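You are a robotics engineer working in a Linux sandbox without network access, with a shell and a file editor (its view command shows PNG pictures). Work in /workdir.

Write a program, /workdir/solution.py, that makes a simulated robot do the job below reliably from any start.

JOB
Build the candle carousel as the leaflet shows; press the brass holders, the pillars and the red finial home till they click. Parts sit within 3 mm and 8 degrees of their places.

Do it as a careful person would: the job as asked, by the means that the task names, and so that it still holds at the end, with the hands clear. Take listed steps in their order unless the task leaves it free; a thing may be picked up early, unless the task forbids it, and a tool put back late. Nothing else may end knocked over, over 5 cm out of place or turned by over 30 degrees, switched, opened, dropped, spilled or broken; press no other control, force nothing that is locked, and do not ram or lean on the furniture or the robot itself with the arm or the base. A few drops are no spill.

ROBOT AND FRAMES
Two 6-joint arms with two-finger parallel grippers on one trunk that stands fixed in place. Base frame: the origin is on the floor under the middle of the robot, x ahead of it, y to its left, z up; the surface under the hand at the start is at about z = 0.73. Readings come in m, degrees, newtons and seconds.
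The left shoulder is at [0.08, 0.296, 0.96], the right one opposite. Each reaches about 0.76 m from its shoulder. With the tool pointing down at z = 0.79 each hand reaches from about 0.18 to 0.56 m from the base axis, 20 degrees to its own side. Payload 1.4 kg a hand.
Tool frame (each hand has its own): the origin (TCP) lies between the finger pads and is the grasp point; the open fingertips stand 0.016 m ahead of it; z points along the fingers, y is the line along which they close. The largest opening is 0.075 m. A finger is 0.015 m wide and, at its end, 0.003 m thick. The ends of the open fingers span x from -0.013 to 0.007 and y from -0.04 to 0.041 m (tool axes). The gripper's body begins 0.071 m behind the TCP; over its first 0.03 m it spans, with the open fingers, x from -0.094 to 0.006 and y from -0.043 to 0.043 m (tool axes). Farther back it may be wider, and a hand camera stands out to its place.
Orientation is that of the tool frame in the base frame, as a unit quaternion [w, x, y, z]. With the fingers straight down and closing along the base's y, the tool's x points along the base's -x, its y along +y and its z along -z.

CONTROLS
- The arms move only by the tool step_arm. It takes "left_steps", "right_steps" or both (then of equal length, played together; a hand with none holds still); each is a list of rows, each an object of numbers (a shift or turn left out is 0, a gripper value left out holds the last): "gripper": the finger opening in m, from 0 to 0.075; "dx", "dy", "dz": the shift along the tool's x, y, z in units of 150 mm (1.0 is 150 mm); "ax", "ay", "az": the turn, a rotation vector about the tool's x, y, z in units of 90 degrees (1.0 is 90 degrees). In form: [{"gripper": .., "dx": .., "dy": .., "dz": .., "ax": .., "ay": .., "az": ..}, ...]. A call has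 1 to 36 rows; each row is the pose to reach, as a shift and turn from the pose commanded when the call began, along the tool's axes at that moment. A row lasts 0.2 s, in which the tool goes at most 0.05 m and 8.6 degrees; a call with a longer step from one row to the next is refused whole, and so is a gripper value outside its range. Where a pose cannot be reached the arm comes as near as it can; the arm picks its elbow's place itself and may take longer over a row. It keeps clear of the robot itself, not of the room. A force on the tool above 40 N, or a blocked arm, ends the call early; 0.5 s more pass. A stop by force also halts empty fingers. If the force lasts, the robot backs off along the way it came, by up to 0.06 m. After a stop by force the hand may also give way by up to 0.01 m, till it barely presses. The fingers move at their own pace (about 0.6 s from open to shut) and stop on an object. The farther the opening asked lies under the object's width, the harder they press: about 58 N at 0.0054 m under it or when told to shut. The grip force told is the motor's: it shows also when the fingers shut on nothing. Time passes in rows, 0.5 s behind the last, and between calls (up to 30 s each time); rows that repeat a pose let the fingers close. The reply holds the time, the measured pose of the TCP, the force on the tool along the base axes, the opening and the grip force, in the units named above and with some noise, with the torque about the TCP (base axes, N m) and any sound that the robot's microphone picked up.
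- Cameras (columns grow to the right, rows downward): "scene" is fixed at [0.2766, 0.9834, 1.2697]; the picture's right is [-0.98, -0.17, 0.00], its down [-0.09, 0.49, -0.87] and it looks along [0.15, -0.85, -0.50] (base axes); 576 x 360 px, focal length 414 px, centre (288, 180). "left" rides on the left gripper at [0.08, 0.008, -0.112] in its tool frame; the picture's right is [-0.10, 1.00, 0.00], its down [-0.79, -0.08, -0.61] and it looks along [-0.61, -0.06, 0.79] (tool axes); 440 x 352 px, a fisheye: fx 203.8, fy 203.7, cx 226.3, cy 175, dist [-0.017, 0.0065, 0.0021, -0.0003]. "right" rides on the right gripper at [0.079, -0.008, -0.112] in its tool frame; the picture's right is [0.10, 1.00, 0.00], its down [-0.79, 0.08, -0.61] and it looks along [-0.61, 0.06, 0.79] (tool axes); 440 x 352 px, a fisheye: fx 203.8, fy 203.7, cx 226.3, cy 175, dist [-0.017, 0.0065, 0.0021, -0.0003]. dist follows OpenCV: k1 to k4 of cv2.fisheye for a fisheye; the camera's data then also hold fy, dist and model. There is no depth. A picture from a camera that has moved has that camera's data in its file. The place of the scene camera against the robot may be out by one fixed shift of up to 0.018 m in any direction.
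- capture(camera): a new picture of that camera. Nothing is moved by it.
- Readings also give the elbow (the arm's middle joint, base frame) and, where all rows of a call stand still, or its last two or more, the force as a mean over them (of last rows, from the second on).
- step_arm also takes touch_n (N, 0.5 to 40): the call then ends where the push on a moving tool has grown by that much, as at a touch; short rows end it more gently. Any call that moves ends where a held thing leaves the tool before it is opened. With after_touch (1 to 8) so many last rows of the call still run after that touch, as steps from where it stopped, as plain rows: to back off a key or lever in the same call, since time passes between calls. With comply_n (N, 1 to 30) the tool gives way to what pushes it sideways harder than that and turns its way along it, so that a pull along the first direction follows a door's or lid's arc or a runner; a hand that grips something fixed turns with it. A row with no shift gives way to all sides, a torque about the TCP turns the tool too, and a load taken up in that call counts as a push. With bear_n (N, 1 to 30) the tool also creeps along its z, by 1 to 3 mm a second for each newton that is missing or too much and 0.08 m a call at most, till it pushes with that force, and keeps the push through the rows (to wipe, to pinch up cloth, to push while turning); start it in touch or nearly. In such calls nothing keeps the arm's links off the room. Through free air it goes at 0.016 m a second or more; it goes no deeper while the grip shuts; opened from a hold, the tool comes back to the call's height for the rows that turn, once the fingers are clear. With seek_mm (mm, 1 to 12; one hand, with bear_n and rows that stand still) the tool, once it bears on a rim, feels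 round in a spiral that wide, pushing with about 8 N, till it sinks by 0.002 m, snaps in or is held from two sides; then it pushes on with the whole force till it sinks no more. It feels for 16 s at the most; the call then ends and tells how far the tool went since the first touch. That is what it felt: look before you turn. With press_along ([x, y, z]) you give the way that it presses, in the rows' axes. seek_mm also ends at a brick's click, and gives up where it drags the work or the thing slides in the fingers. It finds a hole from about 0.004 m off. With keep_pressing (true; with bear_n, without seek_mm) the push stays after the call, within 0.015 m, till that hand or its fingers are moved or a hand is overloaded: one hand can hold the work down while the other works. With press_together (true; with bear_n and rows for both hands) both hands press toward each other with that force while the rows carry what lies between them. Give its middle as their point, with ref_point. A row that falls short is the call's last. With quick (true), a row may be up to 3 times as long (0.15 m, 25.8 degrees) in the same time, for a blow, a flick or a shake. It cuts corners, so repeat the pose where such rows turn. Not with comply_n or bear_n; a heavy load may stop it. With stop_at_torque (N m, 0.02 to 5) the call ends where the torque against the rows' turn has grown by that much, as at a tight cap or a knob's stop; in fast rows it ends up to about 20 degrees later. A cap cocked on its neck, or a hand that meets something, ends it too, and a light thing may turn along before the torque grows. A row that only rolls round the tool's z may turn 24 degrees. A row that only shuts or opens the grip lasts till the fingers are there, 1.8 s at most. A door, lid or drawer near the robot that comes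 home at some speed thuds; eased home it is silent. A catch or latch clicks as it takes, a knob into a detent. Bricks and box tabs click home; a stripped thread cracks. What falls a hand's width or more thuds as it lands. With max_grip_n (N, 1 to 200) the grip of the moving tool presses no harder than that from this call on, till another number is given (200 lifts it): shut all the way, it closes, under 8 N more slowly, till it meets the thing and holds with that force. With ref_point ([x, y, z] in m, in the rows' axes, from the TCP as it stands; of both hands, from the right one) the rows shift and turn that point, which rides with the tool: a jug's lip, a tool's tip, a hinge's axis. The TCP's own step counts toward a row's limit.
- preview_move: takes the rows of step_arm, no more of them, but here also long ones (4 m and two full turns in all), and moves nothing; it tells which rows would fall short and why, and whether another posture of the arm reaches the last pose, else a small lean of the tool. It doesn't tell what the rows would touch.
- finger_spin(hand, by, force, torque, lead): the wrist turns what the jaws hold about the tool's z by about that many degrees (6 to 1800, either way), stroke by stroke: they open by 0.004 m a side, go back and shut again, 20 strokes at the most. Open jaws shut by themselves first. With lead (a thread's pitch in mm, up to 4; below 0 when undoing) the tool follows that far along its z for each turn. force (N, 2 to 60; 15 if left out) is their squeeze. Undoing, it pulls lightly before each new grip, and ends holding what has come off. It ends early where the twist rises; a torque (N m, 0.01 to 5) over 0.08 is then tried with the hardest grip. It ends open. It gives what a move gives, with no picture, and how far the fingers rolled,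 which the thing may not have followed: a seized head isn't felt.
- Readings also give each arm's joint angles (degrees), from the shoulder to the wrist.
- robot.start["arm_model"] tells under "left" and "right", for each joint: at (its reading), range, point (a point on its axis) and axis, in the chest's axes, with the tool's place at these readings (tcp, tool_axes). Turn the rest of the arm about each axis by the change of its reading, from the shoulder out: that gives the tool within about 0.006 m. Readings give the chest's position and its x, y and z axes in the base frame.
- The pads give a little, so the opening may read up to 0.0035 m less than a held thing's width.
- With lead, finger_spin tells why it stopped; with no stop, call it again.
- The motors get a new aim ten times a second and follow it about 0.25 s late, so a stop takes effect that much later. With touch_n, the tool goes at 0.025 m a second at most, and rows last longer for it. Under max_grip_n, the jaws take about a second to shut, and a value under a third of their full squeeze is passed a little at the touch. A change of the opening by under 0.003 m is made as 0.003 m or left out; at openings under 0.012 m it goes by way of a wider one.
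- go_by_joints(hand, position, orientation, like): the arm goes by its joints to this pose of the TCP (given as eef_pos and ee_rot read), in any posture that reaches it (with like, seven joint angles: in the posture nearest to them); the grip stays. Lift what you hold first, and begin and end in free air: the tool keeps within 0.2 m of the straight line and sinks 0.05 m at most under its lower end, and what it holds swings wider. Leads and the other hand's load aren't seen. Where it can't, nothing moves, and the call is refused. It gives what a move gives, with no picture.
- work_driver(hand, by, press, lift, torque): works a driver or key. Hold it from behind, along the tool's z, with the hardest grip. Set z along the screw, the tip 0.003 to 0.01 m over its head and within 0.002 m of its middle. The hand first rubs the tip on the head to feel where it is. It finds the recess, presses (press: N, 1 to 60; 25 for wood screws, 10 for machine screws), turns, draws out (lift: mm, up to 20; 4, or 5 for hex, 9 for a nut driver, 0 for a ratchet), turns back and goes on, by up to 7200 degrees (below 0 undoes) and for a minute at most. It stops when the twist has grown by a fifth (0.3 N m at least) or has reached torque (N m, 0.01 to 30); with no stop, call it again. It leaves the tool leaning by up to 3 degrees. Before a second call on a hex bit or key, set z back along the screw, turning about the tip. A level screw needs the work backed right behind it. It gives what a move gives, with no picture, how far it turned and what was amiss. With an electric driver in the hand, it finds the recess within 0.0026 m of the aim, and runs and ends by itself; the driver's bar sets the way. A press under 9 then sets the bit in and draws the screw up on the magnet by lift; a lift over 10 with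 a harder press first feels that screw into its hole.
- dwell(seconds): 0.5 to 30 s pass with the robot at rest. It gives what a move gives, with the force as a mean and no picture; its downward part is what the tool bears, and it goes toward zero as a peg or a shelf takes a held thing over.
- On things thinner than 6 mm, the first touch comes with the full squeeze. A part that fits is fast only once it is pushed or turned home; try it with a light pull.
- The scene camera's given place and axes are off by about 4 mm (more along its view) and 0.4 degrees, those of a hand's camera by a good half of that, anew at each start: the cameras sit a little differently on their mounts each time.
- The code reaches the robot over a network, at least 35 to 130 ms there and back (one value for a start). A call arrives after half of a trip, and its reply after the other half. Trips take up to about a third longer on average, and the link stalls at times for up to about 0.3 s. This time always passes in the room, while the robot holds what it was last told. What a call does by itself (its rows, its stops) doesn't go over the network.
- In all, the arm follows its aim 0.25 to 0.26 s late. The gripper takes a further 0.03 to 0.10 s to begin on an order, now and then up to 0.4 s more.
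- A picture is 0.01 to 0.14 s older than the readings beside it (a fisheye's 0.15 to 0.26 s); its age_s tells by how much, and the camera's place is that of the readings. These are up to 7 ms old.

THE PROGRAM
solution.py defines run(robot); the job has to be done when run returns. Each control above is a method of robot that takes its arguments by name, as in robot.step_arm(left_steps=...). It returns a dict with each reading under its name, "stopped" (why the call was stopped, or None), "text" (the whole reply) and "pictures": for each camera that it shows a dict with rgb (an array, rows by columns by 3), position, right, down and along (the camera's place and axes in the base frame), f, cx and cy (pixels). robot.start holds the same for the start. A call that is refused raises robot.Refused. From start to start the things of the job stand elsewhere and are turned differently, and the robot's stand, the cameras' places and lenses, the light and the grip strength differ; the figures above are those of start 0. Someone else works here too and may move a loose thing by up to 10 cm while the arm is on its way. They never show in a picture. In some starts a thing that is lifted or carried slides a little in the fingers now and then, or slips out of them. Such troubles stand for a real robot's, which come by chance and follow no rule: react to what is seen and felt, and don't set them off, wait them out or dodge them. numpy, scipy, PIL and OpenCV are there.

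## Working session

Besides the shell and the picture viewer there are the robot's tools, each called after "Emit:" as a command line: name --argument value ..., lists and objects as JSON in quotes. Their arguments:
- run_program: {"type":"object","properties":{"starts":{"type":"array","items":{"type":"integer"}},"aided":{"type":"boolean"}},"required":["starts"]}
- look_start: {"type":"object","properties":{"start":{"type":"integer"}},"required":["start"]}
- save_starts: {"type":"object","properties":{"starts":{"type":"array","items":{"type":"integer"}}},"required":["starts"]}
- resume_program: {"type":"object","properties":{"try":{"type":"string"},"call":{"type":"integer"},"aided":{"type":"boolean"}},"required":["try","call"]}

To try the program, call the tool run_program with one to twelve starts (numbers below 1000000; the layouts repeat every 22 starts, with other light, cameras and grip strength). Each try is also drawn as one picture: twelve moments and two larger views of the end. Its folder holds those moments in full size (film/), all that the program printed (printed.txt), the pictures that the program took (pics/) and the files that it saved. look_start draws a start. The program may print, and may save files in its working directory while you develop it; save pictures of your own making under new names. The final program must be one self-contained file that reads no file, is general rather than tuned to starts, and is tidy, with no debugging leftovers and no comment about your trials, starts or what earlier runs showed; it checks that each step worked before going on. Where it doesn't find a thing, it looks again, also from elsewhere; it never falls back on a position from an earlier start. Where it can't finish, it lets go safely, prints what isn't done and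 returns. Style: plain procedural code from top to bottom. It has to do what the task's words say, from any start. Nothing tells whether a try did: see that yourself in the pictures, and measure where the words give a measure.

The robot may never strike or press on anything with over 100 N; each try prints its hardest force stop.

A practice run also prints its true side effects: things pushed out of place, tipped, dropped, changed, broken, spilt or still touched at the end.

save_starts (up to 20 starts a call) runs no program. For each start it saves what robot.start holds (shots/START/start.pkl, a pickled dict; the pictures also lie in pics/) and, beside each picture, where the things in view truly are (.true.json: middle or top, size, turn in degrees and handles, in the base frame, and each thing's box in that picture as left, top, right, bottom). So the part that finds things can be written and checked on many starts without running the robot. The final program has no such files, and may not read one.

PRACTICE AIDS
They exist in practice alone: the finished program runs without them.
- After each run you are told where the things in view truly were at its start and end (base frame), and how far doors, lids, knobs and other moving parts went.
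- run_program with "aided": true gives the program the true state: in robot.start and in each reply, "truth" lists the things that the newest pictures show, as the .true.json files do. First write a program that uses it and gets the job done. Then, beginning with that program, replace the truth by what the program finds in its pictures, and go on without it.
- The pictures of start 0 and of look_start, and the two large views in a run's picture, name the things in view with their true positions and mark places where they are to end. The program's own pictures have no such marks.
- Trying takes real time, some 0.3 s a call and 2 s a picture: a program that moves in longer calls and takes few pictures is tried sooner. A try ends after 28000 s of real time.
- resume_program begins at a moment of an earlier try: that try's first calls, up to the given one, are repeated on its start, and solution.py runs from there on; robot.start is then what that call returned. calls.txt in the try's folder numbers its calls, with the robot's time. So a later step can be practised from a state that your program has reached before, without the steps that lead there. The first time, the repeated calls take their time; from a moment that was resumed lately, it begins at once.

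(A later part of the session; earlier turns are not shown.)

```bash
cd /workdir && python build.py final && python tmp/lint.py && wc solution.py && grep -n "say(\|NOW\|#D\|pickle\|open(\|rekeep\|audit\|checkpoint" solution.py; cat src/30_vision.py src/40_space.py
```

```text
unused top ['run']
long lines 0 156
  2308  16418 118302 solution.py
# ---------------------------------------------------------------- cameras

VISIBLE = ('seen', 'thin', 'backdrop')


def project(view, X, T=None):
    T = view['T'] if T is None else T
    Y = (X - T[:3, 3]) @ T[:3, :3]
    r = np.hypot(Y[..., 0], Y[..., 1]) + 1e-12
    t = np.arctan2(r, Y[..., 2])
    return Y[..., :2] * (t * np.polyval(view['lens'], t * t) / r)[..., None] * view['f'] + view['centre']


def rays(view, uv):
    xy = (np.asarray(uv, float) - view['centre']) / view['f']
    t = d = norm(xy) + 1e-12
    for _ in range(5):
        t = d / np.polyval(view['lens'], t * t)
    return np.concatenate([xy * (np.sin(t) / d)[..., None], np.cos(t)[..., None]], -1) @ view['T'][:3, :3].T


def lookup(image, uv):
    grid = uv.reshape(len(uv), -1, 2).astype(np.float32)
    return cv2.remap(image, grid, None, cv2.INTER_LINEAR, borderMode=cv2.BORDER_REPLICATE).reshape(uv.shape[:-1] + image.shape[2:])


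def develop(picture):
    """A view: the picture with its lens, its log colours and the mask of its usable pixels."""
    image = np.ascontiguousarray(picture['rgb'][..., :3]).astype(np.float32)
    log = np.log(cv2.GaussianBlur(image, (0, 0), .6) + 10)
    y, x = np.mgrid[:image.shape[0], :image.shape[1]]
    mask = (np.hypot(x - picture['cx'], y - picture['cy']) < 206) & (x > 4) & (x < image.shape[1] - 5) & (y > 4) & (y < 223)
    return dict(image=image, colours=np.dstack([log[..., 0] - log[..., 1], log[..., 1] - log[..., 2], log.mean(2)]),
                mask=mask.astype(np.uint8), f=np.array([picture['f'], picture['fy']]), centre=np.array([picture['cx'], picture['cy']]),
                lens=np.r_[picture['dist'][::-1], 1])


def hide(view, X, border):
    """Takes the hull of the points X out of the view's mask."""
    X = X[(X - view['T'][:3, 3]) @ view['T'][:3, 2] > .005]
    if len(X):
        hull = cv2.convexHull(project(view, X).round().astype(np.int32))
        cv2.fillConvexPoly(view['mask'], hull, 0)
        cv2.polylines(view['mask'], [hull], True, 0, 2 * border - 1)


# ---------------------------------------------------------------- the model's edges in a picture

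def hit(body, eye, D):
    """Distance along the unit rays D at which they enter the body."""
    T, t = body['T'], np.full(len(D), np.inf)
    m = apply(T, body['middle']) - eye
    near = np.nonzero(m @ m - np.maximum(D @ m, 0) ** 2 < body['reach'] ** 2)[0]
    if not len(near):
        return t
    e, d = (eye - T[:3, 3]) @ T[:3, :3], D[near] @ T[:3, :3]
    with np.errstate(all='ignore'):
        if 'size' in body:
            t0, t1 = (body['middle'] - body['size'] / 2 - e) / d, (body['middle'] + body['size'] / 2 - e) / d
            entry = np.minimum(t0, t1).max(1)
            t[near] = np.where((entry < np.maximum(t0, t1).min(1)) & (entry > 0), entry, np.inf)
            return t
        if 'corners' in body:
            s, C = -e[2] / d[:, 2], body['corners']
            inward = np.cross(UP, np.roll(C, -1, 0) - C)
            t[near] = np.where((s > 0) & ((e + s[:, None] * d) @ inward.T > (C * inward).sum(1)).all(1), s, np.inf)
            return t
        r0, z0 = body['profile'][:-1].T
        dr, dz = np.diff(body['profile'], axis=0).T
        dx, dy, dw = d.T[:, :, None]
        level = np.abs(dz) < 1e-6
        k = dr / np.where(level, 1, dz)
        q = r0 + k * (e[2] - z0)
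        A, B, C = dx * dx + dy * dy - (k * dw) ** 2, e[0] * dx + e[1] * dy - q * k * dw, e[0] ** 2 + e[1] ** 2 - q * q
        s = np.where(level, (z0 - e[2]) / dw, (-B - np.sign(dz) * np.sqrt(B * B - A * C)) / A)
        f = np.where(level, (np.hypot(e[0] + s * dx, e[1] + s * dy) - r0) / dr, (e[2] + s * dw - z0) / dz)
        t[near] = np.where((f >= 0) & (f <= 1) & (s > 0), s, np.inf).min(1)
    return t


def cast(scene, eye, D):
    t = np.stack([hit(body, eye, D) for body in scene])
    return t.min(0), np.where(np.isfinite(t.min(0)), t.argmin(0), -1)


def edge_rows(X, tangent, outward, kind):
    return np.column_stack([X, np.broadcast_to(tangent, X.shape), np.broadcast_to(outward, X.shape), np.broadcast_to(kind, len(X))])


def fractions(length, step, least=1):
    n = max(least, int(length / step))
    return (np.arange(n)[:, None] + .5) / n


def ring(radius, step):
    a = 2 * np.pi * fractions(2 * np.pi * radius, step, 10)[:, 0]
    return np.stack([np.cos(a), np.sin(a), 0 * a], 1), np.stack([-np.sin(a), np.cos(a), 0 * a], 1)


def block_outline(body, e, step):
    rows, axis, half = [np.zeros((0, 10))], np.eye(3), body['size'] / 2
    for i, j, k in ((0, 1, 2), (1, 2, 0), (2, 0, 1)):
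        for a, b in ((1, 1), (1, -1), (-1, 1), (-1, -1)):
            p = body['middle'] + a * half[j] * axis[j] + b * half[k] * axis[k]
            faces = int(a * (e - p)[j] > 0) + int(b * (e - p)[k] > 0)
            if faces:
                along = 2 * fractions(2 * half[i], step * (2 if half[i] > .15 else 1)) - 1
                rows.append(edge_rows(p + along * half[i] * axis[i], axis[i], a * axis[j] + b * axis[k], faces - 1))
    return rows


def lathe_outline(body, e, step):
    rows, P = [np.zeros((0, 10))], body['profile']
    d = np.diff(P, axis=0)
    N = unit(np.stack([d[:, 1], -d[:, 0]], 1))
    for i, (r, z) in enumerate(P[:-1]):
        if i and r > 0:
            U, tangent = ring(r, step)
            sight = np.stack([U @ e - r, np.full(len(U), e[2] - z)], 1)
            before, after, m = sight @ N[i - 1] > 0, sight @ N[i] > 0, N[i - 1] + N[i]
            rim = (before != after) & (d[i - 1, 0] * d[i, 1] > d[i - 1, 1] * d[i, 0])
            keep = rim | (before & after & (N[i - 1] @ N[i] < .5))
            rows.append(edge_rows(r * U + z * UP, tangent, m[0] * U + m[1] * UP, 1 - rim)[keep])
        if N[i, 0] > 1e-3 and norm(d[i]) > step / 2:
            cosine = (r - N[i, 1] * (e[2] - z) / N[i, 0]) / (np.hypot(e[0], e[1]) + 1e-9)
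            S = P[i] + fractions(norm(d[i]), step) * d[i]
            for side in (-1, 1) if abs(cosine) < 1 else ():
                a = np.arctan2(e[1], e[0]) + side * np.arccos(cosine)
                U = np.array([np.cos(a), np.sin(a), 0])
                rows.append(edge_rows(S[:, :1] * U + S[:, 1:] * UP, unit(d[i, 0] * U + d[i, 1] * UP), N[i, 0] * U + N[i, 1] * UP, 0))
    return rows


def plate_outline(body, _, step):
    C = body['corners']
    return [edge_rows(a + d * fractions(norm(d), 2 * step), unit(d), np.cross(d, UP), 0) for a, d in zip(C[:-1], np.diff(C, axis=0))]


def outline(body, eye, step):
    """Rows of place, tangent, outward direction and kind (0 silhouette, 1 crease, 2 hole) along a body's edges."""
    T = body['T']
    e = (eye - T[:3, 3]) @ T[:3, :3]
    rows = (block_outline if 'size' in body else lathe_outline if 'profile' in body else plate_outline)(body, e, step)
    for x, y, z, r in body['holes']:
        if (e[2] > z) == (z > 0):
            U, tangent = ring(r, min(step, .002))
            rows.append(edge_rows(r * U + [x, y, z], tangent, U, 2))
    rows = np.vstack(rows)
    return np.column_stack([apply(T, rows[:, :3]), rows[:, 3:6] @ T[:3, :3].T, rows[:, 6:9] @ T[:3, :3].T, rows[:, 9]])


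def edges(view, scene, chosen, pixels=3.):
    """The visible edge points of the chosen bodies, fewer on edges seen end on, with the colour step expected across each."""
    eye, rows = view['T'][:3, 3], []
    for i in chosen:
        found = outline(scene[i], eye, pixels * max(norm(apply(scene[i]['T'], scene[i]['middle']) - eye), .1) / view['f'][0])
        rows.append(np.column_stack([found, np.full(len(found), i)]))
    rows = np.vstack(rows)
    u, v = np.clip(project(view, rows[:, :3]).round().astype(int), 0, np.array(view['mask'].shape[::-1]) - 1).T
    broadside = np.minimum(2 * norm(np.cross(unit(rows[:, :3] - eye), rows[:, 3:6])), 1)
    rows = rows[(view['mask'][v, u] > 0) & (np.cumsum(broadside) % 1 < broadside)]
    X, kind, body = rows[:, :3], rows[:, 9], rows[:, 10].astype(int)
    side = unit(np.cross(X - eye, rows[:, 3:6]))
    side *= np.where((side * rows[:, 6:9]).sum(1) < 0, -1, 1)[:, None]
    t, behind = cast(scene, eye, unit(unit(X - eye) + side * (kind == 0)[:, None] * .3 / view['f'][0]))
    colours = np.array([MATERIALS[b['colour']][:3] for b in scene] + [MATERIALS['room'][:3]], float)
    want = colours[behind] - colours[body]
    want[kind == 1], want[kind == 2] = 0, (0, 0, 2)
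    keep = t > norm(X - eye) - .001
    return dict(X=X[keep], side=side[keep], want=want[keep], body=body[keep], kind=kind[keep])


def geometry(view, edge):
    """Each edge point's pixel, its normal in the picture, and the shift along that normal for a shift of the point."""
    X = edge['X']
    uv = project(view, X)
    J = (project(view, X[:, None] + 1e-5 * np.eye(3)) - uv[:, None]) / 1e-5
    normal = unit(np.einsum('ni,nij->nj', np.cross(edge['side'], unit(X - view['T'][:3, 3])), J)[:, ::-1] * [1, -1])
    gain = np.einsum('nij,nj->ni', J, normal)
    sign = np.sign((gain * edge['side']).sum(1))[:, None]
    return uv, normal * sign, gain * sign


def likeness(step, want):
    """How much a colour step looks like the expected one, from 0 to 1."""
    want, step = want * [1, 1, .35], step * [1, 1, .5]
    size, plain = norm(want), .6 * norm(step)
    s = np.where(size > .2, np.maximum((step * want).sum(-1) / (size + 1e-6), .35 * plain), plain)
    return s * s / (s * s + .07 ** 2 + (.15 * size) ** 2)


def search(view, edge, sigma):
    """For each edge point: the offset in pixels of the picture's best edge along the normal, its quality, and the gain."""
    if not len(edge['X']):
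        return np.zeros(0), np.zeros(0), np.zeros((0, 3))
    uv, normal, gain = geometry(view, edge)
    n = 2 * int(np.ceil(2.5 * sigma) + 3)
    d = np.arange(-n, n + 1) / 2
    P, beside = uv[:, None] + d[:, None] * normal[:, None], .8 * (normal[:, ::-1] * [1, -1])[:, None]
    F = (lookup(view['colours'], P + beside) + lookup(view['colours'], P - beside)) / 2
    C = lookup(view['image'], P + beside) + lookup(view['image'], P - beside) + lookup(view['image'], P)
    G = norm(C[:, 4:] - C[:, :-4] + C[:, 3:-1] - C[:, 1:-3])
    peak = np.pad((G[:, 1:-1] >= G[:, :-2]) & (G[:, 1:-1] > G[:, 2:]), ((0, 0), (1, 1)))
    quality = likeness(F[:, 4:] - F[:, :-4], edge['want'][:, None]) * peak * (lookup(view['mask'], P[:, 2:-2]) > 0)
    k = np.clip((quality * np.exp(-.5 * (d[2:-2] / sigma) ** 2)).argmax(1), 1, len(d) - 6)
    i = np.arange(len(k))
    a, b, c = G[i, k - 1], G[i, k], G[i, k + 1]
    return d[k + 2] + .5 * np.clip(.5 * (a - c) / (a - 2 * b + c - 1e-6), -.5, .5), quality[i, k], gain


def twist(gain, X, T):
    return np.hstack([gain, np.cross(X - T[:3, 3], gain)])


def solve(J, d, quality, sigma, prior, away):
    """The robust step x that explains the edge offsets d = J x, and its covariance; the estimate is `away` from its prior."""
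    x = np.zeros(len(prior))
    for _ in range(4):
        w = quality / (1 + ((d - J @ x) / (.4 * sigma)) ** 2) / sigma ** 2
        cov = np.linalg.inv(J.T @ (w[:, None] * J) + prior)
        x = cov @ (J.T @ (w * d) - prior @ away)
    return x, cov


def scatter(pairs, cov, pivot=None):
    """Tries many moves drawn from cov, of the camera or else of the edges about a pivot; returns the best."""
    cases, root = [], np.linalg.cholesky(cov)
    for view, edge in pairs:
        use = RNG.permutation(np.nonzero(norm(edge['want'] * [1, 1, .35]) > .2)[0])[:300]
        if len(use):
            uv, normal, _ = geometry(view, edge)
            X, T = edge['X'][use], view['T'] if pivot is None else pivot
            flow = np.stack([project(view, X + 1e-5 * (x[:3] + np.cross(x[3:], X - T[:3, 3]))) - uv[use] for x in np.eye(6)]) / 1e-5
            cases.append((view, uv[use], normal[use], edge['want'][use], root.T @ flow.reshape(6, -1) * (-1 if pivot is None else 1)))
    z = np.vstack([np.zeros(6), RNG.standard_normal((2000, 6))])
    for gap, shrink in ((4, .35), (3, .18), (2, .08), (1.5, 0)) if cases else ():
        scores = []
        for view, uv, normal, want, flow in cases:
            F, P = cv2.GaussianBlur(view['colours'], (0, 0), gap / 2), uv + (z @ flow).reshape(len(z), -1, 2)
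            scores.append(np.where(lookup(view['mask'], P) > 0, likeness(lookup(F, P + gap * normal) - lookup(F, P - gap * normal), want), .3))
        best = z[np.argsort(.002 * (z * z).sum(1) - np.hstack(scores).mean(1))[:16]]
        z = np.vstack([best, np.repeat(best, 25, 0) + shrink * RNG.standard_normal((400, 6))])
    return root @ z[0]


def locate(view, cov, base_cov):
    """Refines the camera's pose against the kit and what is built, and with it the pose of the loose base."""
    start, base = view['T'], where('base')
    prior = np.linalg.inv(np.block([[cov, np.zeros((6, 6))], [np.zeros((6, 6)), base_cov]]))
    scene = bodies(VISIBLE)
    chosen = [i for i, b in enumerate(scene) if b['role'] != 'backdrop' and 'kit' in b['names']]
    if np.trace(cov[3:, 3:]) > np.radians(.5) ** 2:
        view['T'] = moved(start, scatter([(view, edges(view, scene, chosen, 4))], 2 * cov))
    for sigma in (3, 1.5, 1):
        edge = edges(view, scene, chosen)
        d, quality, gain = search(view, edge, sigma)
        on_base = np.array(['base' in b['names'] for b in scene])[edge['body'], None]
        J = np.hstack([-twist(gain, edge['X'], view['T']), twist(gain, edge['X'], where('base')) * on_base])
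        x, left = solve(J, d, quality, sigma, prior, np.r_[change(start, view['T']), change(base, where('base'))])
        view['T'] = moved(view['T'], x[:6])
        put('base', moved(where('base'), x[6:]))
        scene = bodies(VISIBLE)
    view['cov'], view['fit'] = left[:6, :6], np.sum(quality * (np.abs(d - J @ x) < 1)) / (len(d) + 20)


def refine(free, views, start):
    """Fits the poses of things and cameras to the edges in the views, with priors about their poses `start`."""
    cameras = {view['hand']: view for view in views if view['hand'] in free}
    prior, first = np.linalg.inv(block_diag(*free.values())), next(iter(free))
    for sigma in (2.5, 1.5, 1, 1):
        scene, now = bodies(VISIBLE), {key: cameras[key]['T'] if key in cameras else where(key) for key in free}
        chosen, rows = [i for i, b in enumerate(scene) if set(b['names']) & set(free)], []
        for view in views:
            edge = edges(view, scene, chosen, 2)
            d, quality, gain = search(view, edge, sigma)
            rides = [np.array([key in b['names'] for b in scene])[edge['body']] - 1. * (key == view['hand']) for key in free]
            own = np.array([b['names'][0] == first for b in scene])[edge['body']] & (edge['kind'] != 1)
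            J = np.hstack([twist(gain, edge['X'], now[key]) * r[:, None] for key, r in zip(free, rides)])
            rows.append((d, quality * np.where(edge['kind'] == 1, .3, 1), own, J))
        d, quality, own, J = [np.concatenate(a) for a in zip(*rows)]
        away = [change(start[key] if key in cameras else now[key] @ inv(WORLD[key]['T']) @ start[key], now[key]) for key in free]
        x, _ = solve(J, d, quality, sigma, prior, np.concatenate(away))
        for key, step in sorted(zip(free, x.reshape(-1, 6)), key=lambda item: -len(family(item[0]))):
            if key in cameras:
                cameras[key]['T'] = moved(now[key], step)
                follow(key, cameras[key])
            else:
                put(key, moved(now[key], step))
    return np.sum((quality * (np.abs(d - J @ x) < 1))[own]) / (own.sum() + 3)


def fit(free, views, wide=False):
    """Refines the poses of things together; `free` tells the covariance of each, and may also name the hand of a fresh view.
    The first thing may be searched for more widely. Returns the share of its edges that were found."""
    start = {key: WORLD[key]['T'] for key in free if key in WORLD} | {view['hand']: view['T'] for view in views}
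    if wide:
        first, scene, results = next(iter(free)), bodies(VISIBLE), []
        T, chosen = where(first), [i for i, b in enumerate(scene) if first in b['names']]
        jump = scatter([(view, edges(view, scene, chosen, 2)) for view in views], free[first], T)
        for x, bonus in ((0 * jump, .02), (jump, 0)):
            put(first, moved(T, x))
            share = refine({first: free[first]}, views, start)
            results.append((share + bonus, share, where(first)))
        _, share, T = max(results, key=lambda result: result[0])
        put(first, T)
        if len(free) == 1:
            return share
    return refine(free, views, start)


# ---------------------------------------------------------------- room to move

# height along the tool, x of the finger's far edge and its thickness (mm)
FINGER = [(14.5, -6, 3), (10, -10.5, 4.5), (4, -14, 6), (-3, -19.5, 7.2), (-11, -25, 9.4), (-20, -31, 12), (-31, -41, 16), (-45, -55, 20), (-59, -94, 24)]
WRIST = np.array([(x, y, -81, 12) for x in (-84, -62, -42, -22, 0) for y in (-34, -12, 12, 34)] + [(-44, 0, z, 33) for z in (-110, -135, -160, -185)]
                 + [(89, 0, -124, 26)] + [(x, 0, -126, 11) for x in (-5, 10, 25, 40, 55)]) / 1000
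MOTOR = np.array([(-40, 0, 74), (-64, 0, 74), (-40, 0, 36)]) / 1000  # on the link before the wrist
TRUNK = [block('room', (400, 850, 76), (-45, 0, 775)), lathe('room', disc(50, 0, 700), (0, 0, 850))]
TRUNK += [lathe('room', disc(40, 0, 130), (60, y, 850)) for y in (-300, 300)]


def hand_balls(opening):
    """Rows of x, y, z, radius that fill the hand, in the tool's frame."""
    finger = [(x, side * (opening * 500 + thick / 2), z, thick / 2) for z, far, thick in FINGER for side in (-1, 1)
              for x in np.linspace(far + thick / 2, 7 - thick / 2, 4 + (z < -50))]
    return np.vstack([np.array(finger) / 1000, WRIST])


def load_balls(kind):
    """Balls that fill a part, in its own frame."""
    balls = []
    for body in SHAPES[kind]:
        if 'size' in body:
            balls += [(0, y, .005, .012) for y in np.linspace(-.07, .07, 9)]
        for r, low, high in body.get('solids', ()):
            if r > .016:
                t = (high - low) / 2
                balls += [(x, y, low + t, t) for x, y, _ in ring(r - t, .015)[0] * (r - t)]
            else:
                balls += [(0, 0, z, r) for z in low + (high - low) * fractions(high - low, max(r, .008))[:, 0]]
    return np.array(balls)


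def arm_balls(hand, Q, balls):
    """The centres and radii of the balls of hand and arm at the joint angles Q."""
    frames = chain(hand, Q)
    joints = [T[..., None, :3, 3] for T in frames]
    links = [joints[a] + (joints[a + 1] - joints[a]) * np.linspace(start, 1, n)[:, None] for a, start, n in ((1, .4, 4), (2, .15, 7))]
    centres = np.concatenate([apply(frames[-1], balls[:, :3]), apply(frames[3], MOTOR)] + links, -2)
    return centres, np.r_[balls[:, 3], np.full(3, .036), np.full(11, .04)]


def distance(body, X):
    Y = (X - body['T'][:3, 3]) @ body['T'][:3, :3]
    if 'size' in body:
        d = np.abs(Y - body['middle']) - body['size'] / 2
        return norm(np.maximum(d, 0)) + np.minimum(d.max(-1), 0)
    r, low, high = np.array(body['solids']).T
    a, b = np.hypot(Y[:, 0], Y[:, 1])[:, None] - r, np.abs(Y[:, 2:] - (low + high) / 2) - (high - low) / 2
    return (np.hypot(np.maximum(a, 0), np.maximum(b, 0)) + np.minimum(np.maximum(a, b), 0)).min(1)


def gaps(hand, Q, balls, scene, allowance, cap):
    if not len(Q):
        return np.zeros(0)
    X, radius = arm_balls(hand, Q, balls)
    radius = radius + allowance * np.r_[np.clip(norm(balls[:, :3]) / .1 - .2, 0, 1), np.ones(14)]
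    n, gap = len(radius), np.full(X.shape[0] * X.shape[1], cap)
    X, radius = X.reshape(-1, 3), np.tile(radius, len(Q))
    squares, lowest = (X * X).sum(1), X[:, 2] - radius - cap
    for body in scene:
        centre = apply(body['T'], body['middle'])
        top = centre[2] + (np.abs(body['T'][2, :3]) @ body['size'] / 2 if 'size' in body else body['reach'])
        near = np.nonzero((squares - 2 * X @ centre + centre @ centre < (body['reach'] + radius + cap) ** 2) & (lowest < top))[0]
        if len(near):
            gap[near] = np.minimum(gap[near], distance(body, X[near]) - radius[near])
    return gap.reshape(-1, n).min(1)


def trunk(hand):
    return [dict(body, T=pose(ARM[hand]['error'][6:9]) @ body['T']) for body in TRUNK]


def room(hand, Q, balls, scene, allowance=0., cap=.05):
    """The least gap, up to cap, between arm and scene at each of the joint angles Q; balls far from the fingertips count as larger.
    The robot keeps its own distance from its trunk, and does so by its readings."""
    found = []
    for part in np.array_split(Q, len(Q) // 1000 + 1):
        gap, near = gaps(hand, part, balls, scene, allowance, cap), forward(hand, part)[:, 0, 3] < .35
        read = part[near] - ARM[hand]['true'] + ARM[hand]['q']
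        gap[near] = np.minimum(gap[near], gaps(hand, read, balls, trunk(hand), 0, cap + .01) - .01)
        found.append(gap)
    return np.concatenate(found)


def arm_bodies(hand, q, opening, margin=0):
    """An arm at the joint angles q, as an obstacle for the other; the margin is in mm."""
    T, wide = forward(hand, q), opening * 1000
    X, radius = arm_balls(hand, q, WRIST)
    found = [dict(lathe('room', disc(r, -r, r)), T=pose(x)) for x, r in zip(X[radius > .02], 1000 * radius[radius > .02] + 10 + margin)]
    boxes = [((120, max(wide + 66, 100), 60), (-43, 0, -100)), ((62, wide + 44, 60), (-19, 0, -40)), ((110, 36, 36), (30, 0, -144))]
    return found + [dict(block('room', np.add(size, 2 * margin)), T=T @ pose((at - UP * margin) / 1000)) for size, at in boxes]


def obstacles(hand, without=(), other_arm=True):
    """All that this hand may run into."""
    scene = bodies(('seen', 'backdrop', 'solid'), (hand,) + tuple(without)) + trunk(hand) + SHUNNED
    other = ARM[OTHER[hand]]
    return scene + (arm_bodies(OTHER[hand], other['true'], other['opening']) if other_arm else [])


def own_balls(hand):
    """The balls of the hand as it is, with what it carries."""
    balls = [hand_balls(ARM[hand]['opening'])]
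    for thing in WORLD.values():
        if thing['parent'] == hand:
            load = load_balls(thing['kind'])
            balls.append(np.column_stack([apply(thing['T'], load[:, :3]), load[:, 3]]))
    return np.vstack(balls)


def travel(a, b):
    """Roughly how far the hand goes between two sets of joint angles."""
    return norm((a - b) * [.5, .5, .4, .25, .18, .12])


def between(a, b, step):
    return np.linspace(a, b, int(np.ceil(travel(a, b) / step)) + 1)[1:] if travel(a, b) > 1e-9 else b[None]


def route(hand, goal, margin, attempts):
    """Waypoints of a free path from the arm's place to the joint angles `goal`, or None. Tries a straight path, raised ones, then random ones."""
    start, balls, scene = ARM[hand]['true'], own_balls(hand), obstacles(hand)
    ends = room(hand, np.array([start, goal]), balls, scene)
    if ends[1] < .004:
        return None

    def free(a, b):
        Q = between(a, b, .012)
        need = np.minimum(ends[0] - .003 + .15 * travel(Q, start), ends[1] - .003 + .15 * travel(Q, goal))
        good = room(hand, Q, balls, scene) >= np.minimum(need, margin)
        return Q[:len(Q) if good.all() else good.argmin()], good.all()

    def shortened(path):
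        short = [start]
        while len(path) > 1:
            path = path[next(i for i in range(len(path) - 1, 0, -1) if i == 1 or free(path[0], path[i])[1]):]
            short.append(path[0])
        return short[1:]

    if free(start, goal)[1]:
        return [goal]
    for lift in (.03, .06, .1, .15):
        for back in (0, .6):
            path = [start, *inverse(hand, pose(lift * np.array([-back, 0, 1])) @ forward(hand, np.array([start, goal]))), goal]
            if leeway(np.array(path[1:3])).min() > 2 and all(free(a, b)[1] for a, b in zip(path[:-1], path[1:])):
                return shortened(path)
    trees = [[[start]], [[goal]]]
    for attempt in range(attempts):
        target = start + (goal - start) * RNG.random() + RNG.standard_normal(6) * min(.12 + .004 * attempt, .5) - [0, .2, .05, 0, 0, 0]
        target, tips = np.clip(target, LOW, HIGH), {}
        for side in (attempt % 2, 1 - attempt % 2):
            branch = min(trees[side], key=lambda path: travel(path[-1], target))
            Q, reached = free(branch[-1], target)
            if not len(Q):
                break
            target, tips[side] = Q[-1], branch + [Q[-1]]
            trees[side].append(tips[side])
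        if len(tips) == 2 and reached:
            return shortened(tips[0] + tips[1][-2::-1])
    return None
```

```bash
cd /workdir && cp -r src tmp/src_035 && cp solution.py tmp/final_035.py
```

```text
(no output)
```

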